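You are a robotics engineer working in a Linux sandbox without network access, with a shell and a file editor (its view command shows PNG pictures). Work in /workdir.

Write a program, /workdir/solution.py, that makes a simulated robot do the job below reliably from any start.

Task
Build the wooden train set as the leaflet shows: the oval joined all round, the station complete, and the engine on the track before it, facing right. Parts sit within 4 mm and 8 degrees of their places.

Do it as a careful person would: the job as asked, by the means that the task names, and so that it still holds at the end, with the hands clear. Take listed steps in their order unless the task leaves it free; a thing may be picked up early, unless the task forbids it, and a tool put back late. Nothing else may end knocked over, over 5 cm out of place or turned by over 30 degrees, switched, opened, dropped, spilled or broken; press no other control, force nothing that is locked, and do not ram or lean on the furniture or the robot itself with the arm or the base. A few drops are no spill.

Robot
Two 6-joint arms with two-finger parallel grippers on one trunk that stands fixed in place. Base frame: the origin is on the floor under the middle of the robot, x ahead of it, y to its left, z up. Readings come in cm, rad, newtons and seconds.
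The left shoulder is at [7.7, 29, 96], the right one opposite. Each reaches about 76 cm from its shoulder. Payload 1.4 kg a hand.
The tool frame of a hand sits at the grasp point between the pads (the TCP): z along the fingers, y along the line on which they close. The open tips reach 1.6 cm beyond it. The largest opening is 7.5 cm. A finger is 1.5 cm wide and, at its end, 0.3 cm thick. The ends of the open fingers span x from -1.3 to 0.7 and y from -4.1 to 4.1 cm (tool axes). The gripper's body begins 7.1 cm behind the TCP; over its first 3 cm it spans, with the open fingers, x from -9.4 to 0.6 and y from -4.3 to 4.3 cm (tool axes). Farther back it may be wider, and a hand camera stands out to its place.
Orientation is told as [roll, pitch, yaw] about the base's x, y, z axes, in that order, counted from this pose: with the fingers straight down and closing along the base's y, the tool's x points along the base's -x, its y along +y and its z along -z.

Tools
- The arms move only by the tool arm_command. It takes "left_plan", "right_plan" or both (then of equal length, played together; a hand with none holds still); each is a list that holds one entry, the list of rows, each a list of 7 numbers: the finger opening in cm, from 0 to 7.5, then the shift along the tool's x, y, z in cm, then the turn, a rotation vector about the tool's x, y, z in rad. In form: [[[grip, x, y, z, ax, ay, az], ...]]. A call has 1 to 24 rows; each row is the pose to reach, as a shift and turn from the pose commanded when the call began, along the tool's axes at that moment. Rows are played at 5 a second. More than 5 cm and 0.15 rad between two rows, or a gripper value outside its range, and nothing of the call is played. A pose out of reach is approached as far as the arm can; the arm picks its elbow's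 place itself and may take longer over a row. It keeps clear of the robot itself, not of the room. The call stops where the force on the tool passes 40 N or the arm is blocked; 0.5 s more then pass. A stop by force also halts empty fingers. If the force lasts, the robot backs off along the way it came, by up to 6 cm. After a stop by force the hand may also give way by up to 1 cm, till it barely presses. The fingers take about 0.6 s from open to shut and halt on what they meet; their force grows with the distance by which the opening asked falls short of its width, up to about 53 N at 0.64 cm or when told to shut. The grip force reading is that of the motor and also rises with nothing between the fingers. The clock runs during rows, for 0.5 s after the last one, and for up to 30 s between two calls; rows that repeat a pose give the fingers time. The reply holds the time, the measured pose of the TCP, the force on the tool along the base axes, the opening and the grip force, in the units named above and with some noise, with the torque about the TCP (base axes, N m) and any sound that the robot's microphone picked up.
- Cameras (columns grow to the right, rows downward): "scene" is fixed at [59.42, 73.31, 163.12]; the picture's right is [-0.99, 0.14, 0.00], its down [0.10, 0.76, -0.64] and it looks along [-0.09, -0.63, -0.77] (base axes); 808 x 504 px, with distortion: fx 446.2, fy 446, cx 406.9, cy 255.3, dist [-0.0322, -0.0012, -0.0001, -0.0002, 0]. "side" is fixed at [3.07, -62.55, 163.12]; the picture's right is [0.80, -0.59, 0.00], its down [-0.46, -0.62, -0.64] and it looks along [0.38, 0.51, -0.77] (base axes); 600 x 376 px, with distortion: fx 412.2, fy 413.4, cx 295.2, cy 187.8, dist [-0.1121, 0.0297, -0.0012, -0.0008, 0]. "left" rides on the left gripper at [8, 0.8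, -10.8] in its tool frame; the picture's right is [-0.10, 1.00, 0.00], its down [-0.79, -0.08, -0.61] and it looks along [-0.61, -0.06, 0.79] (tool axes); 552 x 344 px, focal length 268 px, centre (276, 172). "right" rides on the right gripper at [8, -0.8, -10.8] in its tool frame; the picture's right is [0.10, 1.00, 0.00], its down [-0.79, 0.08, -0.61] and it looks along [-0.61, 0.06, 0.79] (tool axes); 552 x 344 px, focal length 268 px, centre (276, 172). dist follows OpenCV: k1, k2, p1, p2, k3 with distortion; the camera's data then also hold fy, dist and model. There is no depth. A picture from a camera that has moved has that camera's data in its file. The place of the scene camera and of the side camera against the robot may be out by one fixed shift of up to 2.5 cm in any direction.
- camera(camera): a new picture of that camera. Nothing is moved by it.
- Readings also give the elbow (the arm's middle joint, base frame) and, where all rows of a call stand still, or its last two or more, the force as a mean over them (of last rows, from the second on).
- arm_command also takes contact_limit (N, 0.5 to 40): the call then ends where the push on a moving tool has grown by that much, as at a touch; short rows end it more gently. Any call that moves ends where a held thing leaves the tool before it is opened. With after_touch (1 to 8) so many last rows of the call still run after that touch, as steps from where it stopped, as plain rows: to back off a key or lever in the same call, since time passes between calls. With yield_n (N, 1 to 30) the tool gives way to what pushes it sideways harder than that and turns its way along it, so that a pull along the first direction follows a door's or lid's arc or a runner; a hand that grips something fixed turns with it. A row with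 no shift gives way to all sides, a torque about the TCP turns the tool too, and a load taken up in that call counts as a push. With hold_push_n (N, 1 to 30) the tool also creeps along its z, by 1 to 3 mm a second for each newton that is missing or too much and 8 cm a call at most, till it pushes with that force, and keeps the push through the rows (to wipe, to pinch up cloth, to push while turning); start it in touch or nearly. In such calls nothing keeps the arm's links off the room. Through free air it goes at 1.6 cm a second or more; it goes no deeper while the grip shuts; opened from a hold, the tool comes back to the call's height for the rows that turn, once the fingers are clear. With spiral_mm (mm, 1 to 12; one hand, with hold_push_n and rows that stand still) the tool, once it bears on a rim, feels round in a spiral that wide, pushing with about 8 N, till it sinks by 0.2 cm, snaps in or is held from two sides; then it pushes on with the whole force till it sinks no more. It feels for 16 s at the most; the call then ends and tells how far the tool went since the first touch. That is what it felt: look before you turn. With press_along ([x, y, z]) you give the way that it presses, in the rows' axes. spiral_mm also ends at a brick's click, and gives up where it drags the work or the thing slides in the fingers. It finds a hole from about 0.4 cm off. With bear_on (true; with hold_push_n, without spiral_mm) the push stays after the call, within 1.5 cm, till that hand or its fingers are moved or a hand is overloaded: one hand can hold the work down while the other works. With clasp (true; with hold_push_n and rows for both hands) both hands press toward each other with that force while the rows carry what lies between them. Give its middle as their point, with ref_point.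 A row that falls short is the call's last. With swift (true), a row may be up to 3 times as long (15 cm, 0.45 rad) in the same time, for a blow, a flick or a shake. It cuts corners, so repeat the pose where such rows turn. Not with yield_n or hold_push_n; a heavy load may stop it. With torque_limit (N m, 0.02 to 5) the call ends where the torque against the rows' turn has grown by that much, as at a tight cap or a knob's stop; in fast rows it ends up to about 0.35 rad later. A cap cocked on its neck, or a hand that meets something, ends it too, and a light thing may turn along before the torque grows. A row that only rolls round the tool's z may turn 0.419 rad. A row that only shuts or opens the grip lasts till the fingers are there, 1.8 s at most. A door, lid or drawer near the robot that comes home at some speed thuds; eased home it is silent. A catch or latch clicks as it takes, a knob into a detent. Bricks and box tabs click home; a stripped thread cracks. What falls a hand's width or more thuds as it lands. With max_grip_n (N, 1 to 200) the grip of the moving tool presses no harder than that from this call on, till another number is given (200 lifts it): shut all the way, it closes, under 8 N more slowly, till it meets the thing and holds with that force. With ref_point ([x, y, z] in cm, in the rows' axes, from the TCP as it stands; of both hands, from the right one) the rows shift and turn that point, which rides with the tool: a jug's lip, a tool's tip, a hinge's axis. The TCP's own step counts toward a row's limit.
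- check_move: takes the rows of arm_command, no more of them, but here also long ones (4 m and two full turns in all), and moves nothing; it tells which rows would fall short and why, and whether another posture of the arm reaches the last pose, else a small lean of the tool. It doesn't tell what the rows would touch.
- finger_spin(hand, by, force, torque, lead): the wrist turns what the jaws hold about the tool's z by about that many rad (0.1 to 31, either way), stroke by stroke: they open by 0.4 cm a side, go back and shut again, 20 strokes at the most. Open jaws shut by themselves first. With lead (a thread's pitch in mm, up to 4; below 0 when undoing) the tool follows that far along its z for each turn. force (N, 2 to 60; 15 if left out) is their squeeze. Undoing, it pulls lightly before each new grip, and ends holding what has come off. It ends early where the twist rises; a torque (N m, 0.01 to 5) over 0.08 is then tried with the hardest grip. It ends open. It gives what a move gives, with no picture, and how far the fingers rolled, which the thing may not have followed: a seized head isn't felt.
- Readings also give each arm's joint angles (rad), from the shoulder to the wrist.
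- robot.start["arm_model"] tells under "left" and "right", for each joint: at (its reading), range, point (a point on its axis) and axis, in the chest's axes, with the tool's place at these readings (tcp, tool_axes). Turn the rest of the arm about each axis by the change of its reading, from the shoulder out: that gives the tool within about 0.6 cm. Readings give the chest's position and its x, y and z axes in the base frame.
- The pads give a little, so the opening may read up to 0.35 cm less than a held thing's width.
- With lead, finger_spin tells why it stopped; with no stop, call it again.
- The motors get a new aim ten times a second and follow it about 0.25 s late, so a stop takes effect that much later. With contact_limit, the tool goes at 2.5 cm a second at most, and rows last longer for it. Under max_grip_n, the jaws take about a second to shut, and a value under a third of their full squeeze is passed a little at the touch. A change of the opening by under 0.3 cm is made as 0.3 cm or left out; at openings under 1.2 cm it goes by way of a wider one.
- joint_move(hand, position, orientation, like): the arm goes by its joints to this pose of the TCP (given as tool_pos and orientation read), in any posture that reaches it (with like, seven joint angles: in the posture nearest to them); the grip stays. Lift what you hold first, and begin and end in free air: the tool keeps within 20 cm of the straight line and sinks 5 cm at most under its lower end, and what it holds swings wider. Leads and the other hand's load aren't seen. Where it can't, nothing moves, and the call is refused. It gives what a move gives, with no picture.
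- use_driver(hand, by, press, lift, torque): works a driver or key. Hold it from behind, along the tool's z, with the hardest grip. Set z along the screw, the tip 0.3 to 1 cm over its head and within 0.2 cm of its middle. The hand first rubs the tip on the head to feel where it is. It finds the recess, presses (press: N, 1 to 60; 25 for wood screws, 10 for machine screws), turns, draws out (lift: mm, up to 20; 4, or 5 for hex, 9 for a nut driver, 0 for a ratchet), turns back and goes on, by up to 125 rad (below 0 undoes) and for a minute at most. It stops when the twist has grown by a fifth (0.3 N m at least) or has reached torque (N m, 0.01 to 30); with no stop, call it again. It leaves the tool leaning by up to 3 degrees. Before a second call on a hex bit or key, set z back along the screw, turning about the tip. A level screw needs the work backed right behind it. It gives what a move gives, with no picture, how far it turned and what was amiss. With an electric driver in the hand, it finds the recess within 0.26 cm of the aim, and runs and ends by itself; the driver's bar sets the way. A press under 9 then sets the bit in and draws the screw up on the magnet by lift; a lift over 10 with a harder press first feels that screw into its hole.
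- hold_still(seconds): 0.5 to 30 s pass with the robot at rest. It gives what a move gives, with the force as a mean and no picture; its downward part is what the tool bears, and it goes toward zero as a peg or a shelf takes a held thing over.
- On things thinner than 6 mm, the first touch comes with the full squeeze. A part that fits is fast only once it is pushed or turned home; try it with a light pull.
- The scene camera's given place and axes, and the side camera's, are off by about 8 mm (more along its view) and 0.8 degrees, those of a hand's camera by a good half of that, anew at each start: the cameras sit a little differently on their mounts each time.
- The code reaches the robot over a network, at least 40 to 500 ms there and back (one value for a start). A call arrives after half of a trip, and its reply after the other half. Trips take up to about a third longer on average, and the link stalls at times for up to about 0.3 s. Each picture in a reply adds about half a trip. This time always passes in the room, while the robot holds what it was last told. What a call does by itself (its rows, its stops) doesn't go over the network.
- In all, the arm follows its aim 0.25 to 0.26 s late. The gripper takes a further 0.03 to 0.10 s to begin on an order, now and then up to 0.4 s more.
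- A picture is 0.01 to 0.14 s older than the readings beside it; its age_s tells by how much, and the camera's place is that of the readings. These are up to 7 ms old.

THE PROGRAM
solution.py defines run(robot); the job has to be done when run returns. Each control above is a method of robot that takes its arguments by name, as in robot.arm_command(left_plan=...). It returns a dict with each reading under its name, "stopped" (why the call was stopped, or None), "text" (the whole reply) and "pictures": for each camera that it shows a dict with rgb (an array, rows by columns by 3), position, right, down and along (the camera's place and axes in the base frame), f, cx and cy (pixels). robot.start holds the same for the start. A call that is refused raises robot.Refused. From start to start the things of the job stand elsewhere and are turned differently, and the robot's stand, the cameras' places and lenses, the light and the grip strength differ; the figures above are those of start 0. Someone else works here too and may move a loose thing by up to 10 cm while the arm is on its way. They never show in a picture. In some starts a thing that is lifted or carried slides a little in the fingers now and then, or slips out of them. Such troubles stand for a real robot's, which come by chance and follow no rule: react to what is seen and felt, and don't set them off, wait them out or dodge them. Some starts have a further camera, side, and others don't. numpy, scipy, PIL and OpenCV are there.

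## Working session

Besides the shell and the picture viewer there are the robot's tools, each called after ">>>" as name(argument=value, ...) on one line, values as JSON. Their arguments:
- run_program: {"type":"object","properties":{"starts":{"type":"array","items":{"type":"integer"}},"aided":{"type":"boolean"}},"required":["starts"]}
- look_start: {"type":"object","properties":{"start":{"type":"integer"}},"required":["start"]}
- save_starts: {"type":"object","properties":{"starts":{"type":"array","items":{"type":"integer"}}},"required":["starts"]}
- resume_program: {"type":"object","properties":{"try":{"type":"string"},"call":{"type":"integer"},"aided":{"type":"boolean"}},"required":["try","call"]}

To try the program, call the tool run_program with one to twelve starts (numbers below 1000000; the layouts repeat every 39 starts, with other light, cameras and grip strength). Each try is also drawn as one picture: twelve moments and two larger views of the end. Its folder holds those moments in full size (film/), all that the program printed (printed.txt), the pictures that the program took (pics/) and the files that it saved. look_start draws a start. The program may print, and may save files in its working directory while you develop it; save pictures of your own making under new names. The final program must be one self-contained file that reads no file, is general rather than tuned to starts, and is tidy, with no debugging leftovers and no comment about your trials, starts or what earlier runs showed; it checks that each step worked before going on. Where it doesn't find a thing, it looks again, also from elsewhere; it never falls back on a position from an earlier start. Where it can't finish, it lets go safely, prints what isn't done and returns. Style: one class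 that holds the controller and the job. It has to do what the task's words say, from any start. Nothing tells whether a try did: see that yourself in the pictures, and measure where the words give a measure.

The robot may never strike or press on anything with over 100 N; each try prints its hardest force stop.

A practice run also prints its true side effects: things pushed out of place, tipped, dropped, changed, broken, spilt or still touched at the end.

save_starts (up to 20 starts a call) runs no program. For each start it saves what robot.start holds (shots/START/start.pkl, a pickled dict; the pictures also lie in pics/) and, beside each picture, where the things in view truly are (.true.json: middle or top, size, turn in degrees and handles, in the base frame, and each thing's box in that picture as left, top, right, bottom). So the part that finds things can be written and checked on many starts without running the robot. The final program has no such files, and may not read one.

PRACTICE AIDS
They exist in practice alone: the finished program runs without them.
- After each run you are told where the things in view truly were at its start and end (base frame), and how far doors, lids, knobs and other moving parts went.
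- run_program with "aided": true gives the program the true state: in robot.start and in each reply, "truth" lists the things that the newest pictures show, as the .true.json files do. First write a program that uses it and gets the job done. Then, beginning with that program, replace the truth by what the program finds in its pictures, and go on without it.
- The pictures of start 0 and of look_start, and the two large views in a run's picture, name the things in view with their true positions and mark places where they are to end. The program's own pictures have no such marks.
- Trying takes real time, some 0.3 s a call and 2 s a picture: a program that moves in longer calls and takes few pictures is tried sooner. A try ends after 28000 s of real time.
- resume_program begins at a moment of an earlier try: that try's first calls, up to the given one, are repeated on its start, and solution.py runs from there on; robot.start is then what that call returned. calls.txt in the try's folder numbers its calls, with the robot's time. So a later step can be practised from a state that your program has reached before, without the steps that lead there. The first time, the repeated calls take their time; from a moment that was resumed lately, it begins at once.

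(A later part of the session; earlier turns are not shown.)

```bash
cd /workdir && sed -n 321,620p src/60_work*; cat dev/main.py dev/log.py dev/rec.py build.py ed.py
```

```text
        raise RuntimeError(f"the {part.kind} does not go into its seat")

    def settle(self, arm, step):
        """Shifts the held piece of track within its joints to just where the leaflet has it."""
        part, lead = arm.held, np.zeros(2)
        for attempt in range(5):
            closing = step is OVAL[-1] and not self.tallies["touch", step.index]
            goal = self.seat(step) if closing else self.site @ step.pose
            off = misfit(part.shape, part.pose, goal)
            self.note("settle", arm, part, goal)  # dev
            if off.side < 0.08 + 0.015 * attempt and off.height < 0.3:
                break
            lead += 0.5 * (goal - part.pose)[:2, 3] * (attempt > 0)
            self.glide(arm, self.holding_at(arm, shift(*lead, 0.12) @ goal), 0.5)
            self.jostle(part)
            self.sight(arm, part)

    def fetch(self, part):
        """Draws a piece of track that no grip reaches nearer, by a fingertip in one of its grooves."""
        half = RADIUS * HALF_BEND if part.kind == "curve" else HALF_STRAIGHT
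        ends = along_track(part.kind, np.array([1 - half, half - 1]))
        spots = carry(part.pose @ ends, [(0, y, TRACK_TOP) for y in (-1.3, 1.3)]).reshape(-1, 3)
        spots = np.tile(spots, (600, 1))
        obstacles, best = self.obstacles(part), Record(cost=np.inf)
        for arm in self.arms:
            tilt, roll, slant = self.random.uniform((0, -2, -0.7), (1.15, 2, 0.7), (len(spots), 3)).T
            azimuth = np.arctan2(spots[:, 1] - arm.side * SHOULDER[1], spots[:, 0] - SHOULDER[0])
            tools = (shift(*spots.T) @ turn(2, azimuth) @ turn(1, -tilt) @ turn(2, roll) @ DOWN
                     @ shift(z=-TIP))
            pulls = shift(-FETCH * np.cos(azimuth + slant), -FETCH * np.sin(azimuth + slant))
            costs = 2.5 * tilt + abs(slant)
            for motion in (np.eye(4), pulls):
                costs = self.tool_costs(arm, shift(z=-0.6) @ motion @ tools, 0.0, obstacles, costs)
            for chart, price in obstacles:
                costs += np.where(clearance(chart, pulls @ part.pose, part.shape.sole) < -0.1, price, 0)
            if costs.min() < best.cost:
                best = Record(cost=costs.min(), arm=arm, pull=pulls[costs.argmin()],
                              touch=inverse(part.pose) @ tools[costs.argmin()])
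        self.say("fetch", part.pose[:2, 3], best.cost)  # dev
        if best.cost == np.inf:
            raise RuntimeError(f"the {part.kind} is out of reach")
        arm, planned = best.arm, part.pose.copy()
        poses = np.array([shift(*share * best.pull[:3, 3]) @ part.pose for share in (0, 0.5, 1)])
        blocker = self.blocker(part, poses @ best.touch, 0.0) or next(
            (other for other in self.squatters(part.shape, poses[1:], 0.5) if other is not part), None)
        if blocker:
            return self.put_aside(blocker, 1)
        arm.opening = 0.0
        for height, move in ((SAFE_LEVEL - TRACK_TOP, self.travel), (1.2, self.glide)):
            move(arm, shift(z=height) @ part.pose @ best.touch)
            self.look(arm)
            self.confirm(part, planned)
        pressed = shift(z=-0.8) @ part.pose @ best.touch
        for tool in (pressed, best.pull @ pressed, shift(z=SAFE_LEVEL) @ best.pull @ pressed):
            self.glide(arm, tool, 0.3)
        self.forget(part)
        return self.inspect(poses[-1, :3, 3])

    # ---------------------------------------------------------------------------------- the steps

    def choose_site(self):
        """Picks the place for the station, facing the robot, at which the oval is easiest to lay."""
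        walls = [(widen(self.walls, 1.5), np.inf)]
        others = self.standing([part for part in self.parts.values() if part.kind != "station"])
        sites = [self.edge @ flat(max(4.0, 24 - self.edge[0, 3]) + x, y, -PI / 2)
                 for x in (0, 2) for y in range(-6, 7, 2)]
        costs = np.zeros(len(sites))
        for step in OVAL:
            shape, poses = step.shape, np.array(sites) @ step.pose
            easiest = np.min([self.grip_costs(arm, shape, shape.grips, poses, walls, shape.grip_costs)
                              for arm in self.arms], (0, 2))
            taken = clearance(widen(others, 1.5), poses, shape.sole) < 0
            costs += np.minimum(easiest, 20) + 0.3 * taken
        self.site = sites[costs.argmin()]
        self.take_stock()

    def take_stock(self):
        """Finds the part that sits in the seat of each step. Once the station stands on its site,
        the site goes with it."""
        for step in STEPS:
            goals, before = [self.site @ step.pose], self.occupants[step.index - 1]
            if step.track and before:
                goals.append(joined(step.kind, before.kind, before.pose))
            reach, twist = (3.5, 0.15) if not step.index else (1.2, 0.2) if step.track else (0.6, 0.7)
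            self.occupants[step.index] = None
            for part, goal in product(self.parts.values(), goals):
                if part.kind == step.kind and not self.holder(part):
                    off = misfit(part.shape, part.pose, goal)
                    if (off.side < reach and off.yaw < twist and off.tilt < 0.12
                            and off.height < max(0.18, 0.3 * step.entry)):
                        self.occupants[step.index] = part
            if self.occupants[0]:
                self.site = self.occupants[0].pose

    def loose(self):
        seated = {part.slot for part in self.occupants if part}
        return [part for part in self.parts.values() if part.slot not in seated]

    def seat(self, step):
        """Where the part of a step goes in, by what is known now of the parts that it joins."""
        pose = self.site @ step.pose
        if step.track:
            before, after = (self.occupants[(step.index + way) % len(OVAL)] for way in (-1, 1))
            pose = joined(step.kind, before.kind, before.pose) if before else pose
            if after:
                ends = np.array([(pose @ joint_centre(step.kind, sign))[:3, 3] for sign in (-1, 1)])
                socket = after.pose @ joint_centre(after.kind, -1) @ shift(-JOINT_SLACK)
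                pose = laid_on(ends, np.array([ends[0], socket[:3, 3]])) @ pose
        elif step.kind == "roof":
            posts = [self.occupants[other.index] for other in STEPS if other.kind == "post"]
            if all(posts):
                tops = np.array([carry(post.pose, [[0, 0, 6.0]])[0] for post in posts])
                pose = laid_on(carry(self.site, np.c_[POST_HOLES, [0, 0]]), tops) @ pose
        return pose

    def put_aside(self, part, depth=0):
        """Takes a loose part out of the way, after whatever is in its own way."""
        goals = np.vstack([alike(step.shape, self.site @ step.pose) for step in STEPS
                           if step.kind == part.kind and not self.occupants[step.index]]
                          or [[self.site]])
        plan = self.plan_stopover(part, goals, self.obstacles(part), part.kind != "station")
        self.say("aside", part.kind, part.pose[:2, 3], plan.cost)  # dev
        if plan.cost == np.inf or depth > 2:
            raise RuntimeError(f"the {part.kind} cannot be put aside")
        blocker = None if plan.arm.held else self.plan_blocker(plan)
        if blocker:
            self.put_aside(blocker, depth + 1)
        else:
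            self.set_down(plan)

    def choose_plan(self, step, parts):
        """The easiest way for one of some parts into a seat: direct, or by way of a stopover."""
        goals, obstacles = alike(step.shape, self.seat(step)), map(self.obstacles, parts)
        choices = list(zip(parts, obstacles))
        plan = min((self.plan(part, goals, around) for part, around in choices),
                   key=lambda plan: plan.cost)
        plan.direct = True
        for part, around in choices if plan.cost > 3.0 else ():
            detour = self.plan_stopover(part, goals, around, False)
            if detour.cost + 0.5 * plan.direct < plan.cost:
                plan, detour.direct = detour, False
        return plan

    def work_on(self, step):
        """Does a step, or the next thing that is needed for it."""
        held = [arm.held for arm in self.arms if arm.held]
        if held and held[0].kind != step.kind:
            return self.put_aside(held[0])
        parts = held or [part for part in self.loose() if part.kind == step.kind]
        if not parts:
            self.search()
            if step.kind in self.missing():
                raise RuntimeError(f"the {step.kind} is not to be found")
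            return None
        if step.kind == "signal" and not held:
            self.find_front(parts[0])
        squatters = self.squatters(step.shape, [self.seat(step)], 1.75 if step.index < 10 else 0)
        squatters.sort(key=lambda part: part.kind == step.kind)
        if squatters and (held or len(squatters) > 1 or squatters[0].kind != step.kind):
            return self.put_aside((held + squatters)[0])
        plan = self.choose_plan(step, squatters or parts)
        self.say("step", step.index, step.kind, plan.part.pose[:2, 3], plan.cost, plan.direct)  # dev
        if plan.cost == np.inf and step.track and not held:
            return self.fetch(plan.part)
        if plan.cost == np.inf:
            raise RuntimeError(f"the {step.kind} is out of reach")
        arm, blocker = plan.arm, self.plan_blocker(plan)
        if blocker:
            return self.put_aside(arm.held or blocker)
        if not plan.direct or not step.index:
            return self.set_down(plan)
        self.take(plan)
        self.travel(arm, self.holding_at(arm, shift(z=step.entry + 2.2) @ plan.goal))
        self.sight(arm, plan.part, True)
        if self.occupants[step.index] or self.squatters(step.shape, [self.seat(step)], 0):
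            raise RuntimeError(f"the seat of the {step.kind} is taken")
        self.insert(arm, step)
        if step.track:
            self.settle(arm, step)
        self.release(arm, step.pose[2, 3])
        self.note("after", arm, plan.part, nearest_alike(step.shape, self.site @ step.pose, plan.part.pose))  # dev
        return None

    def stray(self):
        """The step whose piece of track has strayed farthest from its place, if it is too far."""
        worst, chosen = STRAY, None
        for step, part in zip(OVAL[1:], self.occupants[1:]):
            if part and self.tallies["touch", step.index] < 2:
                off = misfit(part.shape, part.pose, self.site @ step.pose)
                way = off.side + 0.05 if step is OVAL[-2] and not self.occupants[9] else off.middle
                if way > worst:
                    worst, chosen = way, step
        return chosen

    def touch_up(self, step):
        """Grips a piece of track where it lies and shifts it back to its place."""
        part = self.occupants[step.index]
        self.tallies["touch", step.index] += 1
        plan = self.plan(part, part.pose[None], self.obstacles(part))
        self.say("touch up", step.index, plan.cost)  # dev
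        if plan.cost < BLOCKED:
            self.pick(plan.arm, part, plan.grip)
            self.sight(plan.arm, part)
            self.settle(plan.arm, step)
            self.release(plan.arm, 0.0)

    def doubtful(self, step):
        """A point that needs a closer look before work goes on: the seat of a step that was done
        before, or a loose part that does not seem to stand on the table."""
        if self.tallies["done", step.index] and self.tallies["doubt", step.index] < 2:
            self.tallies["doubt", step.index] += 1
            return (self.site @ step.pose)[:3, 3]
        for part in self.loose():
            if not part.resting and part.doubts < 2:
                part.doubts += 1
                return part.pose[:3, 3]
        return None

    def review(self):
        """Looks over the whole oval, from both ends and from the front."""
        for x in (-12, 12):
            self.inspect(carry(self.site, [(x, 10, 0)])[0])
        signal = next((part for part in self.occupants if part and part.kind == "signal"), None)
        if signal:
            self.inspect(carry(signal.pose, [RED_LAMP])[0], -1.6 * self.site[:3, 1])

    def advance(self):
        """Does the next thing that is needed. Tells whether all is done and checked."""
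        self.take_stock()
        step = next((step for step in STEPS if not self.occupants[step.index]), None)
        free = not any(arm.held for arm in self.arms)
        stage = step.index if step else len(STEPS)
        for index in range(stage):
            self.tallies["done", index], self.tallies["doubt", index] = 1, 0
        point = self.doubtful(step) if step and free else None
        if point is not None:
            self.say("doubt", step.index, point)  # dev
            self.inspect(point)
        elif free and stage in (len(OVAL), len(STEPS)) and not self.tallies["review", stage]:
            self.tallies["review", stage] = 1
            self.review()
            self.report()  # dev
        elif free and stage >= len(OVAL) - 1 and self.stray():
            self.tallies["review", len(STEPS)] = 0
            self.touch_up(self.stray())
        elif step:
            self.tallies["review", len(STEPS)] = 0
            self.work_on(step)
        elif not free:
            self.put_aside(next(arm.held for arm in self.arms if arm.held))
        else:
            return True
        return False

    def recover(self):
        """Brings both arms into a known state after something went wrong."""
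        for arm in self.arms:
            if not arm.held and arm.opening == 0 and arm.width > 0.5:
                self.grip(arm, min(arm.width + 1.1, FULL_OPENING))
            tips = carry(self.tool(arm), [[0, 0, TIP]])[0, 2]
            if tips > 15 and not arm.held:
                continue
            place = arm.held and arm.held.pose[:3, 3] * [1, 1, 0]
            self.glide(arm, shift(z=2.0 if arm.held else max(2, 10 - tips)) @ self.tool(arm))
            self.jump(arm, arm.joints)
            if arm.held and arm.width < arm.held.shape.width - 0.9:
                self.say("lost", arm.held.kind, place)  # dev
                self.forget(arm.held)
                arm.held = None
                self.inspect(place)
            else:
                self.look(arm)

    def build(self):
        self.survey()
        self.chart_table()
        self.search()
        self.choose_site()
        self.carry_on()

    def carry_on(self):
        troubles = 0
        for _ in range(70):
            self.save()  # dev
            seated = sum(map(bool, self.occupants))
            try:
                if troubles > 3 or self.advance():
                    break
                troubles *= sum(map(bool, self.occupants)) <= seated
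            except RuntimeError as trouble:
                print("Trying again:", trouble)
                troubles += 1
                self.recover()
        for arm in self.arms:
            if arm.held:
                self.put_aside(arm.held)
            self.park(arm)
def run(robot):
    import contextlib
    b=Dev(Rec(robot));cv2.setNumThreads(1)
    with open('log.txt','w',buffering=1) as f, contextlib.redirect_stdout(f):
        try:
            if robot.start['time_s']>0: b.load(open('/workdir/resume.txt').read().strip());b.carry_on()
            else: b.build()
        except Exception: traceback.print_exc(file=sys.stdout)
        b.save()
        if b.site is not None: b.report()
    L=open('log.txt').read().splitlines()
    print(sum('Trying' in l for l in L),'retries;',L[-2][:100] if 'Error' in L[-2] else '',L[-1][:330])
import traceback
np.set_printoptions(precision=2,suppress=True,linewidth=170)
class Dev(TrainBuilder):
    def note(s,tag,arm,part,goal):
        g=twist_to(part.pose,goal)
        print(f'  [{s.robot.n}] {tag} {part.kind} {arm.name[0]} d={(g[3:]*10).round(1)} rot={np.degrees(g[:3]).round(1)} q={part.quality:.2f} w={arm.width}')
    def say(s,*a): print(f'[{s.robot.n} t={s.robot.t:.0f}]',*[round(x,2) if isinstance(x,float) else x for x in a])
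    def look(s,arm,widely=True):
        d=dict(arms=[Record(**{**a.__dict__,'view':None,'held':a.held and a.held.slot}) for a in s.arms],parts={k:Record(**{**p.__dict__,'shape':None}) for k,p in s.parts.items()},covariance=s.covariance,looks=s.looks,site=s.site,walls=None)
        open(f'K{s.robot.n+1:04d}.pkl','wb').write(pickle.dumps(d))
        v=super().look(arm,widely)
        im=(255*np.clip(v.colour/255,0,1)**.8).astype('u1');im=cv2.resize(im,None,fx=2,fy=2,interpolation=cv2.INTER_CUBIC)
        for p in s.parts.values():
            if depth(v,p.pose[:3,3])<4: continue
            px=project(v,model_edges(v,p.shape,p.pose)[0])*2+.5;col=(255,0,255) if p.seen==s.looks else (0,255,255)
            for q in np.rint(px).astype(int):
                if 0<=q[0]<1103 and 0<=q[1]<687: im[q[1]:q[1]+2,q[0]:q[0]+2]=col
        cv2.imwrite(f'L{s.robot.n:04d}.jpg',im[::-1,::-1,::-1],[cv2.IMWRITE_JPEG_QUALITY,85])
        return v
    def save(s):
        d={k:v for k,v in s.__dict__.items() if k!='robot' and not callable(v)}
        open(f'S{s.robot.n:04d}.pkl','wb').write(zlib.compress(pickle.dumps(d),1))
    def load(s,path):
        s.__dict__.update(pickle.loads(zlib.decompress(open(path,'rb').read())))
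        for p in s.parts.values(): p.shape=MODELS[p.kind];p.__dict__.setdefault('doubts',0);p.__dict__.setdefault('missed',-1)
        s.robot.n=int(path[-8:-4]);open('off','w').write(str(s.robot.n))
    def report(s):
        out=[]
        for st in STEPS:
            p=s.occupants[st.index]
            if p:
                m=misfit(p.shape,p.pose,s.site@st.pose);out.append('%s %.1f/%.1f/%.0f'%(st.kind[:3],m.middle*10,m.height*10,np.degrees(m.yaw)))
            else: out.append(st.kind.upper())
        s.say('END',', '.join(out))
import pickle, time, sys, zlib
class Rec:
    """records every call"""
    def __init__(s, robot):
        s.r=robot; s.Refused=robot.Refused; s.start=robot.start; s.f=open('calls.pkl','wb'); s.n=0; s.t=0; s.truth=robot.start.get('truth'); s.last=robot.start
        st=dict(robot.start); st['pictures']={k:v for k,v in st['pictures'].items() if k in ('left','right')}
        pickle.dump(('start',{},st),s.f)
    def __getattr__(s,name):
        def call(**kw):
            r=getattr(s.r,name)(**kw); s.n+=1; s.t=r.get('time_s',s.t); s.truth=r.get('truth',s.truth)
            if 'time_s' in r: s.last=r
            pickle.dump((name,kw,r),s.f); s.f.flush(); return r
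        return call
import glob,sys,re
src=''.join(open(f).read() for f in sorted(glob.glob('/workdir/src/*.py')))
open('/workdir/core.py','w').write(src)
if len(sys.argv)>1:
    if sys.argv[1]=='final': open('/workdir/solution.py','w').write(''.join(l for l in src.splitlines(True) if not l.rstrip().endswith('# dev')))
    else: open('/workdir/solution.py','w').write(src+'\n\n'+'\n\n'.join(open(f'/workdir/dev/{n}.py').read() for n in sys.argv[1:]))
class F:
    def __init__(s,n):
        import glob;s.p=glob.glob('/workdir/src/'+n+'*')[0];s.s=open(s.p).read()
    def rep(s,a,b):
        assert s.s.count(a)==1,(s.s.count(a),a);s.s=s.s.replace(a,b);open(s.p,'w').write(s.s);return s
    def between(s,a,b,new):
        """replace from the start of a up to the start of b"""
        assert s.s.count(a)==1,(s.s.count(a),a);i=s.s.index(a);j=s.s.index(b,i+1) if b else len(s.s);s.s=s.s[:i]+new+s.s[j:];open(s.p,'w').write(s.s);return s
```

```bash
cd /workdir && python3 build.py rec log main && python3 -c "import solution" && df -h . && du -sh runs
```

```text
Filesystem      Size  Used Avail Use% Mounted on
/dev/vda        252G  4.0G   78G   5% /
2.3G	runs
```

>>> run_program(starts=[9,1,2,3,4,0])

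```text
start 9: the program ran to its end; ended at 649 s after 424 calls; force stops 0; side effects: none; picture: runs/022_start9/film.png
truly, at the start (base frame, cm): toy station middle [35.5, 13.5, 74.9], turned -86.0 degrees; curved track middle [50.5, -13.8, 74.6], turned 163.0 degrees; curved track middle [46.0, -4.0, 74.6], turned 169.0 degrees; curved track middle [40.0, -16.3, 74.6], turned -101.0 degrees; curved track middle [27.9, -9.8, 74.6], turned -90.0 degrees; straight track middle [36.0, -29.2, 74.6], turned -12.0 degrees; curved track middle [39.6, 58.3, 74.6], turned 6.0 degrees; curved track middle [58.1, 35.9, 74.6], turned -82.0 degrees; curved track middle [44.2, 30.5, 74.6], turned -32.0 degrees; curved track middle [33.0, 41.8, 74.6], turned -47.0 degrees; toy engine middle [26.3, 56.5, 76.6], turned 76.0 degrees; roof post middle [47.9, 7.2, 77.0], turned 112.0 degrees; roof post middle [61.4, -32.7, 77.0], turned -171.0 degrees; toy signal middle [54.5, -25.1, 77.5], turned -95.0 degrees; toy tree middle [52.0, 59.6, 77.3], turned -42.0 degrees; toy tree middle [48.7, -23.2, 77.3], turned -131.0 degrees
truly, at the end (base frame, cm): toy station middle [30.5, 6.5, 74.9], turned -89.0 degrees; curved track middle [38.8, 23.1, 74.6], turned 159.0 degrees; curved track middle [40.2, -9.4, 74.6], turned 23.0 degrees; curved track middle [32.6, -9.9, 74.6], turned -21.0 degrees; curved track middle [27.1, -4.8, 74.6], turned -67.0 degrees; straight track middle [45.8, 7.6, 74.6], turned 92.0 degrees; curved track middle [39.6, 58.3, 74.6], turned 6.0 degrees; curved track middle [44.4, 18.1, 74.6], turned 114.0 degrees; curved track middle [50.2, 37.4, 74.6], turned -88.0 degrees; curved track middle [45.2, -3.9, 74.6], turned 68.0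 degrees; toy engine middle [26.3, 56.5, 76.6], turned 76.0 degrees; roof post middle [50.9, 25.6, 77.0], turned 103.0 degrees; roof post middle [61.4, -32.7, 77.0], turned -171.0 degrees; toy signal middle [54.5, -25.1, 77.5], turned -95.0 degrees; toy tree middle [52.0, 59.6, 77.3], turned -42.0 degrees; toy tree middle [48.7, -23.2, 77.3], turned -131.0 degrees
5 retries;  [424 t=649] END sta 0.0/0.0/0, cur 1.2/-0.1/0, cur 0.9/-0.1/0, cur 0.7/-0.1/1, CURVE, str 8.1/0.1/1, cur 0.4/0.1/0, cur 1.0/0.1/0, CURVE, CURVE, ENGINE, SIGNAL, TREE, TREE, POST, POST, ROOF

start 1: the program ran to its end; ended at 543 s after 443 calls; force stops 0; side effects: none; picture: runs/022_start1/film.png
truly, at the start (base frame, cm): toy station middle [43.5, 7.3, 74.9], turned -91.0 degrees; curved track middle [57.8, -14.4, 74.6], turned -3.0 degrees; curved track middle [50.7, -25.3, 74.6], turned 91.0 degrees; curved track middle [42.3, -17.7, 74.6], turned -98.0 degrees; curved track middle [31.4, -21.1, 74.6], turned -98.0 degrees; straight track middle [37.5, -38.1, 74.6], turned 144.0 degrees; curved track middle [60.7, 35.1, 74.6], turned 12.0 degrees; curved track middle [52.0, 24.7, 74.6], turned 40.0 degrees; curved track middle [42.3, 37.4, 74.6], turned 92.0 degrees; curved track middle [34.5, 38.6, 74.6], turned -101.0 degrees; toy engine middle [39.7, 50.6, 76.6], turned -111.0 degrees; roof post middle [55.2, 2.7, 77.0], turned 38.0 degrees; roof post middle [44.6, -26.2, 77.0], turned -5.0 degrees; toy signal middle [71.1, -22.7, 77.5], turned -124.0 degrees; toy tree middle [50.1, 34.4, 77.3], turned -11.0 degrees; toy tree middle [67.1, -32.0, 77.3], turned 50.0 degrees
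truly, at the end (base frame, cm): toy station middle [35.1, 5.7, 74.9], turned -90.0 degrees; curved track middle [49.6, -4.7, 74.6], turned 68.0 degrees; curved track middle [44.7, -10.3, 74.6], turned 23.0 degrees; curved track middle [37.1, -10.8, 74.6], turned -21.0 degrees; curved track middle [36.1, 21.8, 74.6], turned -157.0 degrees; straight track middle [50.4, 6.8, 74.6], turned 91.0 degrees; curved track middle [31.0, 16.3, 74.6], turned -112.0 degrees; curved track middle [49.1, 17.3, 74.6], turned 113.0 degrees; curved track middle [31.6, -5.8, 74.6], turned -67.0 degrees; curved track middle [43.6, 22.2, 74.6], turned 158.0 degrees; toy engine middle [30.4, 5.6, 77.5], turned -90.0 degrees; roof post middle [55.2, 2.7, 77.0], turned 38.0 degrees; roof post middle [44.6, -26.2, 77.0], turned -5.0 degrees; toy signal middle [35.1, -18.6, 77.5], turned -21.0 degrees; toy tree middle [50.1, 34.4, 77.3], turned -11.0 degrees; toy tree middle [67.1, -32.0, 77.3], turned 50.0 degrees
5 retries;  [443 t=543] END STATION, cur 1.9/0.0/0, cur 1.3/0.1/1, cur 0.4/-0.0/0, cur 1.6/0.1/2, str 0.9/0.2/0, cur 1.9/0.2/1, CURVE, CURVE, cur 1.7/0.1/0, eng 0.6/-0.2/0, SIGNAL, TREE, TREE, POST, POST, ROOF

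start 2: the program ran to its end; ended at 1189 s after 647 calls; force stops 0; side effects: none; picture: runs/022_start2/film.png
truly, at the start (base frame, cm): toy station middle [40.0, 4.1, 74.9], turned -137.0 degrees; curved track middle [55.3, -18.4, 74.6], turned -57.0 degrees; curved track middle [46.0, -18.3, 74.6], turned 92.0 degrees; curved track middle [37.0, -20.5, 74.6], turned -91.0 degrees; curved track middle [30.4, -14.7, 74.6], turned -95.0 degrees; straight track middle [39.5, -35.2, 74.6], turned -17.0 degrees; curved track middle [48.1, 29.1, 74.6], turned -69.0 degrees; curved track middle [51.1, 43.9, 74.6], turned 177.0 degrees; curved track middle [37.6, 38.4, 74.6], turned 83.0 degrees; curved track middle [30.0, 25.4, 74.6], turned -110.0 degrees; toy engine middle [26.3, 53.6, 76.6], turned -74.0 degrees; roof post middle [39.4, -47.9, 77.0], turned -147.0 degrees; roof post middle [58.1, -31.6, 77.0], turned -18.0 degrees; toy signal middle [52.1, -35.1, 77.5], turned -121.0 degrees; toy tree middle [38.9, 22.5, 77.3], turned 67.0 degrees; toy tree middle [34.8, -43.2, 77.3], turned -161.0 degrees
truly, at the end (base frame, cm): toy station middle [30.5, -6.7, 74.9], turned -91.0 degrees; curved track middle [44.8, -17.5, 74.6], turned 67.0 degrees; curved track middle [32.1, -23.2, 74.6], turned -24.0 degrees; curved track middle [39.6, -23.1, 74.6], turned 22.0 degrees; curved track middle [26.7, -18.1, 74.6], turned -68.0 degrees; straight track middle [45.8, -6.1, 74.6], turned 90.0 degrees; curved track middle [26.6, 3.9, 74.6], turned -113.0 degrees; curved track middle [39.2, 9.6, 74.6], turned 157.0 degrees; curved track middle [31.8, 9.3, 74.6], turned -159.0 degrees; curved track middle [44.6, 4.5, 74.6], turned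 112.0 degrees; toy engine middle [25.7, -6.6, 77.5], turned -91.0 degrees; roof post middle [31.7, -3.7, 77.5], turned -49.0 degrees; roof post middle [58.1, -31.6, 77.0], turned -18.0 degrees; toy signal middle [29.6, -14.2, 78.0], turned 89.0 degrees; toy tree middle [35.8, 0.8, 77.8], turned 176.0 degrees; toy tree middle [35.6, -14.3, 77.8], turned 129.0 degrees
6 retries;  [647 t=1189] END sta 0.0/0.0/0, cur 0.8/0.1/0, cur 0.8/-0.0/0, cur 1.9/-0.1/0, cur 0.8/-0.1/0, str 0.4/-0.1/0, cur 0.5/-0.0/0, cur 0.7/-0.0/0, cur 0.3/-0.0/0, cur 0.9/-0.0/0, eng 1.2/-0.4/0, SIGNAL, tre 1.0/-0.6/0, tre 1.7/-0.4/0, pos 0.3/-0.1/0, POST, ROOF

start 3: the program ran to its end; ended at 209 s after 164 calls; force stops 0; side effects: none; picture: runs/022_start3/film.png
truly, at the start (base frame, cm): toy station middle [39.0, -1.8, 74.9], turned 30.0 degrees; curved track middle [51.9, -16.5, 74.6], turned 178.0 degrees; curved track middle [48.7, -25.8, 74.6], turned 83.0 degrees; curved track middle [39.6, -19.6, 74.6], turned -73.0 degrees; curved track middle [27.4, -20.0, 74.6], turned -108.0 degrees; straight track middle [34.6, -42.7, 74.6], turned -2.0 degrees; curved track middle [55.7, 34.5, 74.6], turned 112.0 degrees; curved track middle [45.7, 19.2, 74.6], turned 107.0 degrees; curved track middle [36.7, 28.6, 74.6], turned 84.0 degrees; curved track middle [26.7, 30.7, 74.6], turned -77.0 degrees; toy engine middle [33.6, 47.5, 76.6], turned 71.0 degrees; roof post middle [35.9, -52.0, 77.0], turned -144.0 degrees; roof post middle [60.2, -38.2, 77.0], turned 112.0 degrees; toy signal middle [46.1, -44.5, 77.5], turned -99.0 degrees; toy tree middle [55.4, 43.8, 77.3], turned 87.0 degrees; toy tree middle [67.7, -27.2, 77.3], turned -72.0 degrees
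truly, at the end (base frame, cm): toy station middle [30.3, 1.3, 74.9], turned -89.0 degrees; curved track middle [51.9, -16.5, 74.6], turned 178.0 degrees; curved track middle [32.4, -15.2, 74.6], turned -22.0 degrees; curved track middle [26.9, -10.2, 74.6], turned -67.0 degrees; curved track middle [39.8, -14.7, 74.6], turned 23.0 degrees; straight track middle [34.6, -42.7, 74.6], turned -2.0 degrees; curved track middle [55.7, 34.5, 74.6], turned 112.0 degrees; curved track middle [45.7, 19.2, 74.6], turned 107.0 degrees; curved track middle [54.2, 16.8, 74.6], turned 81.0 degrees; curved track middle [26.7, 30.7, 74.6], turned -77.0 degrees; toy engine middle [33.6, 47.5, 76.6], turned 71.0 degrees; roof post middle [35.9, -52.0, 77.0], turned -144.0 degrees; roof post middle [60.2, -38.2, 77.0], turned 112.0 degrees; toy signal middle [46.1, -44.5, 77.5], turned -99.0 degrees; toy tree middle [55.4, 43.8, 77.3], turned 87.0 degrees; toy tree middle [67.7, -27.2, 77.3], turned -72.0 degrees
5 retries;  [164 t=208] END sta 0.0/0.0/0, cur 0.9/0.1/1, cur 1.1/0.1/0, cur 1.6/0.1/0, CURVE, STRAIGHT, CURVE, CURVE, CURVE, CURVE, ENGINE, SIGNAL, TREE, TREE, POST, POST, ROOF

start 4: the program ran to its end; ended at 232 s after 208 calls; force stops 0; side effects: none; picture: runs/022_start4/film.png
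truly, at the start (base frame, cm): toy station middle [40.1, 17.5, 74.9], turned -167.0 degrees; curved track middle [38.8, -0.4, 74.6], turned 67.0 degrees; curved track middle [48.2, -11.8, 74.6], turned 172.0 degrees; curved track middle [36.8, -21.5, 74.6], turned 111.0 degrees; curved track middle [23.2, -11.6, 74.6], turned -76.0 degrees; straight track middle [27.3, -35.2, 74.6], turned 29.0 degrees; curved track middle [62.9, 39.0, 74.6], turned 87.0 degrees; curved track middle [44.5, 34.6, 74.6], turned -60.0 degrees; curved track middle [32.3, 35.0, 74.6], turned 102.0 degrees; curved track middle [20.8, 35.5, 74.6], turned -91.0 degrees; toy engine middle [36.6, 53.0, 76.6], turned 61.0 degrees; roof post middle [55.5, -21.1, 77.0], turned 85.0 degrees; toy signal middle [60.4, -23.5, 77.5], turned -105.0 degrees; toy tree middle [49.4, 50.2, 77.3], turned -31.0 degrees; toy tree middle [53.2, -41.0, 77.3], turned -139.0 degrees; station roof middle [47.3, 58.4, 75.3], turned 168.0 degrees
truly, at the end (base frame, cm): toy station middle [30.8, 5.9, 74.9], turned -90.0 degrees; curved track middle [32.6, -10.5, 74.6], turned -23.0 degrees; curved track middle [40.1, -10.3, 74.6], turned 22.0 degrees; curved track middle [45.2, -4.7, 74.6], turned 67.0 degrees; curved track middle [27.1, -5.5, 74.6], turned -68.0 degrees; straight track middle [27.3, -35.2, 74.6], turned 29.0 degrees; curved track middle [62.9, 39.0, 74.6], turned 87.0 degrees; curved track middle [44.5, 34.6, 74.6], turned -60.0 degrees; curved track middle [32.3, 35.0, 74.6], turned 102.0 degrees; curved track middle [20.8, 35.5, 74.6], turned -91.0 degrees; toy engine middle [36.6, 53.0, 76.6], turned 61.0 degrees; roof post middle [55.5, -21.1, 77.0], turned 85.0 degrees; roof post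 middle [25.4, -25.9, 77.0], turned 176.0 degrees; toy signal middle [60.4, -23.5, 77.5], turned -105.0 degrees; toy tree middle [49.4, 50.2, 77.3], turned -31.0 degrees; toy tree middle [53.2, -41.0, 77.3], turned -139.0 degrees
5 retries;  [208 t=232] END sta 0.0/0.0/0, cur 2.8/0.1/1, cur 1.8/0.1/1, cur 0.9/0.1/0, cur 0.3/0.1/0, STRAIGHT, CURVE, CURVE, CURVE, CURVE, ENGINE, SIGNAL, TREE, TREE, POST, POST, ROOF

start 0: the program ran to its end; ended at 303 s after 234 calls; force stops 0; side effects: none; picture: runs/022_start0/film.png
truly, at the start (base frame, cm): toy station middle [43.5, 6.0, 74.9], turned -87.0 degrees; curved track middle [66.3, -25.6, 74.6], turned -13.0 degrees; curved track middle [52.5, -20.3, 74.6], turned 123.0 degrees; curved track middle [42.2, -23.0, 74.6], turned -105.0 degrees; curved track middle [32.0, -18.5, 74.6], turned -75.0 degrees; straight track middle [39.8, -35.7, 74.6], turned -25.0 degrees; curved track middle [61.3, 23.5, 74.6], turned 136.0 degrees; curved track middle [48.9, 22.3, 74.6], turned -140.0 degrees; curved track middle [51.6, 35.6, 74.6], turned 107.0 degrees; curved track middle [31.8, 25.7, 74.6], turned -96.0 degrees; toy engine middle [39.5, 43.1, 76.6], turned 15.0 degrees; roof post middle [61.4, -6.8, 77.0], turned -131.0 degrees; roof post middle [62.7, -47.3, 77.0], turned 2.0 degrees; toy signal middle [50.8, -31.1, 77.5], turned -53.0 degrees; toy tree middle [80.4, 44.9, 77.3], turned -61.0 degrees; toy tree middle [64.5, -0.6, 77.3], turned -82.0 degrees
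truly, at the end (base frame, cm): toy station middle [34.9, 5.9, 74.9], turned -89.0 degrees; curved track middle [49.4, -4.6, 74.6], turned 68.0 degrees; curved track middle [44.4, -10.0, 74.6], turned 23.0 degrees; curved track middle [37.0, -10.4, 74.6], turned -22.0 degrees; curved track middle [31.4, -5.5, 74.6], turned -67.0 degrees; straight track middle [50.2, 6.9, 74.6], turned 91.0 degrees; curved track middle [61.3, 23.5, 74.6], turned 136.0 degrees; curved track middle [48.9, 22.3, 74.6], turned -140.0 degrees; curved track middle [51.6, 35.6, 74.6], turned 107.0 degrees; curved track middle [31.8, 25.7, 74.6], turned -96.0 degrees; toy engine middle [39.5, 43.1, 76.6], turned 15.0 degrees; roof post middle [61.4, -6.8, 77.0], turned -131.0 degrees; roof post middle [62.7, -47.3, 77.0], turned 2.0 degrees; toy signal middle [50.8, -31.1, 77.5], turned -53.0 degrees; toy tree middle [80.4, 44.9, 77.3], turned -61.0 degrees; toy tree middle [64.5, -0.6, 77.3], turned -82.0 degrees
5 retries;  [234 t=303] END sta 0.0/0.0/0, cur 0.6/0.0/0, cur 0.4/0.1/0, cur 1.0/0.1/0, cur 2.1/0.1/0, str 0.8/0.2/0, CURVE, CURVE, CURVE, CURVE, ENGINE, SIGNAL, TREE, TREE, POST, POST, ROOF
```

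```bash
cd /workdir; for s in 3 4 0; do echo == $s; grep -v -E "hover|settle|grip |lifted|home|after" runs/022_start$s/log.txt | tail -22 | cut -c1-170; done
```

```text
== 3
[28 t=44] doubt 0 [43.41 45.94 -1.17]
[30 t=48] doubt 0 [41.92 45.31 -0.67]
[32 t=50] step 0 station [40.88 -4.31] 0.43 True
  [45] down station r d=[-1.4 -0.7  0. ] rot=[-0.3  0.3  0. ] q=0.99 w=4.31
[48 t=73] step 1 curve [ 27.4 -18.5] 1.1 True
Trying again: the curve is not where it was expected
[55 t=82] step 1 curve [ 39.2  -17.71] 1.07 True
[81 t=110] step 2 curve [ 49.3  -24.35] 0.35 True
[102 t=135] step 3 curve [ 28.58 -25.08] 0.67 True
[126 t=162] step 4 curve [34.96 29.57] 1.67 True
Trying again: the curve is not where it was expected
[142 t=183] step 4 curve [43.83 -7.71] 1.64 True
Trying again: the curve is not where it was expected
[147 t=188] step 4 curve [44.21 -7.95] 1.6 True
Trying again: the curve is not where it was expected
[152 t=193] step 4 curve [44.19 -7.9 ] 1.6 True
Trying again: the curve is not where it was expected
[157 t=197] aside curve [44.34 -7.96] 1.19
  [160] down curve l d=[-1.5  0.1 -0.3] rot=[ 0.2 -0.1  0. ] q=0.76 w=4.01
[164 t=208] END sta 0.0/0.0/0, cur 0.9/0.1/1, cur 1.1/0.1/0, cur 1.6/0.1/0, CURVE, STRAIGHT, CURVE, CURVE, CURVE, CURVE, ENGINE, SIGNAL, TREE, TREE, POST, POST, ROOF
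== 4
[28 t=42] aside curve [38.86 -0.73] 1.22
  [41] down curve r d=[ 0.4 -1.4  0.5] rot=[-0.1 -0.1  0. ] q=0.86 w=3.98
[44 t=62] step 0 station [38.88 22.54] 0.32 True
  [57] down station l d=[-0.2  1.6 -0. ] rot=[0.3 0.3 0. ] q=0.99 w=4.31
[60 t=82] step 1 curve [ 22.89 -11.14] 1.38 True
[82 t=104] step 2 curve [ 45.69 -22.93] 0.33 True
Trying again: the curve is not where it was expected
[89 t=111] step 2 curve [ 43.57 -29.87] 0.3 True
[112 t=132] step 3 curve [ 48.78 -11.23] 1.72 False
  [126] down curve r d=[-1.1 -0.  -0.4] rot=[ 0.1 -0.2 -0. ] q=0.97 w=3.89
[129 t=151] step 3 curve [ 48.25 -24.84] 0.37 True
[150 t=175] step 4 curve [ 37.43 -21.59] 0.66 True
[173 t=198] step 5 straight [ 26.85 -35.46] 2.34 True
Trying again: the right arm was stopped: None
[181 t=208] step 5 straight [ 26.86 -35.45] 2.35 True
Trying again: the fingers do not get round the straight
[191 t=216] step 5 straight [ 26.86 -35.45] 2.35 True
Trying again: the right arm was stopped: None
[199 t=222] step 5 straight [ 26.87 -35.45] 2.35 True
Trying again: the right arm was stopped: None
[208 t=232] END sta 0.0/0.0/0, cur 2.8/0.1/1, cur 1.8/0.1/1, cur 0.9/0.1/0, cur 0.3/0.1/0, STRAIGHT, CURVE, CURVE, CURVE, CURVE, ENGINE, SIGNAL, TREE, TREE, POST, POST, R
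== 0
[176 t=220] search ['curve'] [50.52 67.66  1.5 ]
[178 t=223] search ['curve'] [35.59 31.87  1.5 ]
[180 t=227] search ['curve'] [ 48. -54.   0.]
[183 t=233] search ['curve'] [ 48. -18.   0.]
[185 t=236] search ['curve'] [48.  0.  0.]
[188 t=243] search ['curve'] [48. 18.  0.]
[190 t=247] step 5 straight [ 38.95 -29.15] 2.51 True
[219 t=279] doubt 6 [49.9  23.6  -0.12]
[222 t=286] doubt 6 [49.75 23.57 -0.14]
[224 t=291] step 6 curve [49.73 23.58] inf True
[224 t=291] fetch [49.73 23.58] inf
Trying again: the curve is out of reach
[227 t=293] step 6 curve [49.73 23.58] inf True
[227 t=293] fetch [49.73 23.58] inf
Trying again: the curve is out of reach
[230 t=296] step 6 curve [49.72 23.58] inf True
[230 t=296] fetch [49.72 23.58] inf
Trying again: the curve is out of reach
[233 t=299] step 6 curve [49.71 23.58] inf True
[233 t=299] fetch [49.71 23.58] inf
Trying again: the curve is out of reach
[234 t=303] END sta 0.0/0.0/0, cur 0.6/0.0/0, cur 0.4/0.1/0, cur 1.0/0.1/0, cur 2.1/0.1/0, str 0.8/0.2/0, CURVE, CURVE, CURVE, CURVE, ENGINE, SIGNAL, TREE, TREE, POST, PO
```

```bash
cd /workdir && cat lv.py replay.py lc.py; sed -n '/^\[126/,$p' runs/022_start3/log.txt | cut -c1-150; head -12 runs/022_start3/log.txt | cut -c1-150
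```

```text
# lv.py run n1 n2 ... : montage of overlay looks (nearest at or before)
import sys,glob,cv2
from mont import mont
r=glob.glob('runs/'+sys.argv[1]+'*')[0];fs=sorted(glob.glob(r+'/L*.jpg'));ims=[];lab=[]
for a in sys.argv[2:]:
    if '-' in a: lo,hi=map(int,a.split('-'));sel=[f for f in fs if lo<=int(f[-8:-4])<=hi]
    else: sel=[[f for f in fs if int(f[-8:-4])<=int(a)][-1]]
    for f in sel: ims.append(cv2.imread(f)[:,:,::-1]);lab.append(f[-8:-4])
n=len(ims);mont(ims,1 if n==1 else 2 if n<=4 else 3,s=1 if n==1 else .66 if n<=4 else .45,label=lab)
from dv import *
def load(path):
    f=open(path+'/calls.pkl','rb');L=[]
    while True:
        try: L.append(pickle.load(f))
        except EOFError: return L
class Fake:
    class Refused(Exception): pass
    def __init__(s,path): s.L=load(path);s.start=s.L[0][2];s.i=0
    def __getattr__(s,name):
        def call(**kw):
            s.i+=1;n,k,r=s.L[s.i];assert n==name,(n,name,s.i);return r
        return call
def overlay(b,v,flip=True):
    im=(255*np.clip(v.colour/255,0,1)**.8).astype('u1')
    for p in b.parts.values():
        if depth(v,p.pose[:3,3])<4: continue
        px=project(v,model_edges(v,p.shape,p.pose)[0]);col=(255,0,255) if p.seen==b.looks else (0,255,255)
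        for q in np.rint(px).astype(int):
            if 0<=q[0]<552 and 0<=q[1]<344: im[q[1],q[0]]=col
    return im[::-1,::-1]
import zlib,glob,os
def state(path):
    b=TrainBuilder(None);b.__dict__.update(pickle.loads(zlib.decompress(open(path,'rb').read())))
    for p in b.parts.values(): p.shape=MODELS[p.kind]
    return b
class Stop(Exception): pass
def upto(run,n):
    """builder replayed to just before call n (needs unchanged decisions)"""
    r=glob.glob('/workdir/runs/'+run+'*')[0];S=[f for f in sorted(glob.glob(r+'/S*.pkl')) if int(f[-8:-4])<n][-1]
    b=state(S);L=load(r);n0=int(S[-8:-4]);off=int(open(r+'/off').read()) if os.path.exists(r+'/off') else 0
    class F:
        Refused=Stop;i=n0
        def __getattr__(s,name):
            def call(**kw):
                s.i+=1
                if s.i==n: raise Stop
                k,_,rep=L[s.i-off];assert k==name,(k,name,s.i);return rep
            return call
    b.robot=F();b.note=b.say=b.save=lambda *a:None
    try: b.carry_on()
    except Stop: pass
    return b,L[n-off][2]
_L={}
def snap(run,n):
    """builder just before look n, ready for b.look(arm)"""
    r=glob.glob('/workdir/runs/'+run+'*')[0]
    if r not in _L: _L.clear();_L[r]=load(r)
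    off=int(open(r+'/off').read()) if os.path.exists(r+'/off') else 0
    _,kw,rep=_L[r][n-off];b=TrainBuilder(Record(camera=lambda **k:rep));b.__dict__.update(pickle.load(open(r+'/K%04d.pkl'%n,'rb')))
    for p in b.parts.values(): p.shape=MODELS[p.kind]
    for a in b.arms: a.held=b.parts.get(a.held)
    b.note=b.say=lambda *a:None
    return b,b.arms[kw['camera']=='right'],rep['pictures'][kw['camera']]
# lc.py run kind n1 n2 ...: close crops of the fit of the nearest part of a kind
from replay import *
run,kind=sys.argv[1:3];ims=[];r=glob.glob('runs/'+run+'*')[0];ns=[int(f[-8:-4]) for f in sorted(glob.glob(r+'/K*.pkl'))];sel=[]
for a in sys.argv[3:]:
    lo,hi=(map(int,a.split('-')) if '-' in a else (int(a),int(a)));sel+=[n for n in ns if lo<=n<=hi]
for n in sel:
    b,arm,pic=snap(run,n);v=b.view_of(arm,pic);v.rgb=pic['rgb'];m=MODELS[kind]
    c=[p for p in b.parts.values() if p.kind==kind]
    if not c: continue
    p=min(c,key=lambda p:np.linalg.norm(p.pose[:3,3]-b.tool(arm)[:3,3]));oth=b.screens(v,m,p.pose,p)
    f=fit_model(v,m,p.pose,variances([.03]*3,[.15]*3),oth,None,4);Q=f.pose if f else p.pose
    P,N,pa,w=model_edges(v,m,Q);allp=project(v,P);k=in_sight(v,P,oth);P,N,pa=P[k],N[k],pa[k];px=project(v,P);of=find_edges(v,P,N,pa,2) if k.any() else px[:,0]
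    ims.append(crop(v,allp,[px,px+of[:,None]*N],S=330));print(n,f and (round(f.quality,2),round(float(f.sight),2),(twist_to(Q,p.pose)[3:]*10).round(1).tolist()))
mont(ims,4,s=1,label=[str(n) for n in sel])
[126 t=162] step 4 curve [34.96 29.57] 1.67 True
  [134] grip curve l d=[-0.6 -0.3  0.8] rot=[-0.   0.2 -0. ] q=1.00 w=5.44
  [137] lifted curve l d=[1.  0.2 1.3] rot=[-0.3 -0.5 -3.9] q=0.74 w=4.02
Trying again: the curve is not where it was expected
[142 t=183] step 4 curve [43.83 -7.71] 1.64 True
Trying again: the curve is not where it was expected
[147 t=188] step 4 curve [44.21 -7.95] 1.6 True
Trying again: the curve is not where it was expected
[152 t=193] step 4 curve [44.19 -7.9 ] 1.6 True
Trying again: the curve is not where it was expected
[157 t=197] aside curve [44.34 -7.96] 1.19
  [160] down curve l d=[-1.5  0.1 -0.3] rot=[ 0.2 -0.1  0. ] q=0.76 w=4.01
[164 t=208] END sta 0.0/0.0/0, cur 0.9/0.1/1, cur 1.1/0.1/0, cur 1.6/0.1/0, CURVE, STRAIGHT, CURVE, CURVE, CURVE, CURVE, ENGINE, SIGNAL, TREE, TREE, P
[28 t=44] doubt 0 [43.41 45.94 -1.17]
[30 t=48] doubt 0 [41.92 45.31 -0.67]
[32 t=50] step 0 station [40.88 -4.31] 0.43 True
  [39] grip station r d=[-0.7 -0.9 -0.4] rot=[-0.1 -0.1 -0.1] q=1.00 w=5.95
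  [42] lifted station r d=[-0.1  0.8 -0.1] rot=[ 0.3 -0.   0.1] q=0.99 w=4.31
  [45] down station r d=[-1.4 -0.7  0. ] rot=[-0.3  0.3  0. ] q=0.99 w=4.31
[48 t=73] step 1 curve [ 27.4 -18.5] 1.1 True
Trying again: the curve is not where it was expected
[55 t=82] step 1 curve [ 39.2  -17.71] 1.07 True
  [63] grip curve r d=[ 0.4  1.2 -0.8] rot=[-0.   0.   0.1] q=0.97 w=5.41
  [66] lifted curve r d=[0.1 0.3 0.7] rot=[ 0.  -0.1 -1.9] q=0.83 w=3.98
  [70] hover curve r d=[-2.9  0.2 15.3] rot=[-0.3  0.4  0.1] q=0.93 w=3.98
```

```bash
cd /workdir && python3 lv.py 022_start3 133-158; cp v/a.png v/b.png; python3 lc.py 022_start3 curve 137-158
```

```text
137 (np.float64(0.74), 0.88, [0.9, 0.2, -0.3])
139 (np.float64(0.69), 0.88, [0.1, 0.2, -0.3])
142 (np.float64(0.67), 0.89, [0.1, 0.3, -0.4])
144 (np.float64(0.67), 0.89, [0.1, 0.2, -0.5])
147 (np.float64(0.63), 0.88, [-0.1, -0.1, -0.4])
149 (np.float64(0.6), 0.88, [-0.1, -0.1, -0.3])
152 (np.float64(0.65), 0.89, [0.1, 0.2, -0.5])
154 (np.float64(0.67), 0.89, [0.0, 0.2, -0.3])
157 (np.float64(0.63), 0.89, [0.1, 0.2, -0.4])
```

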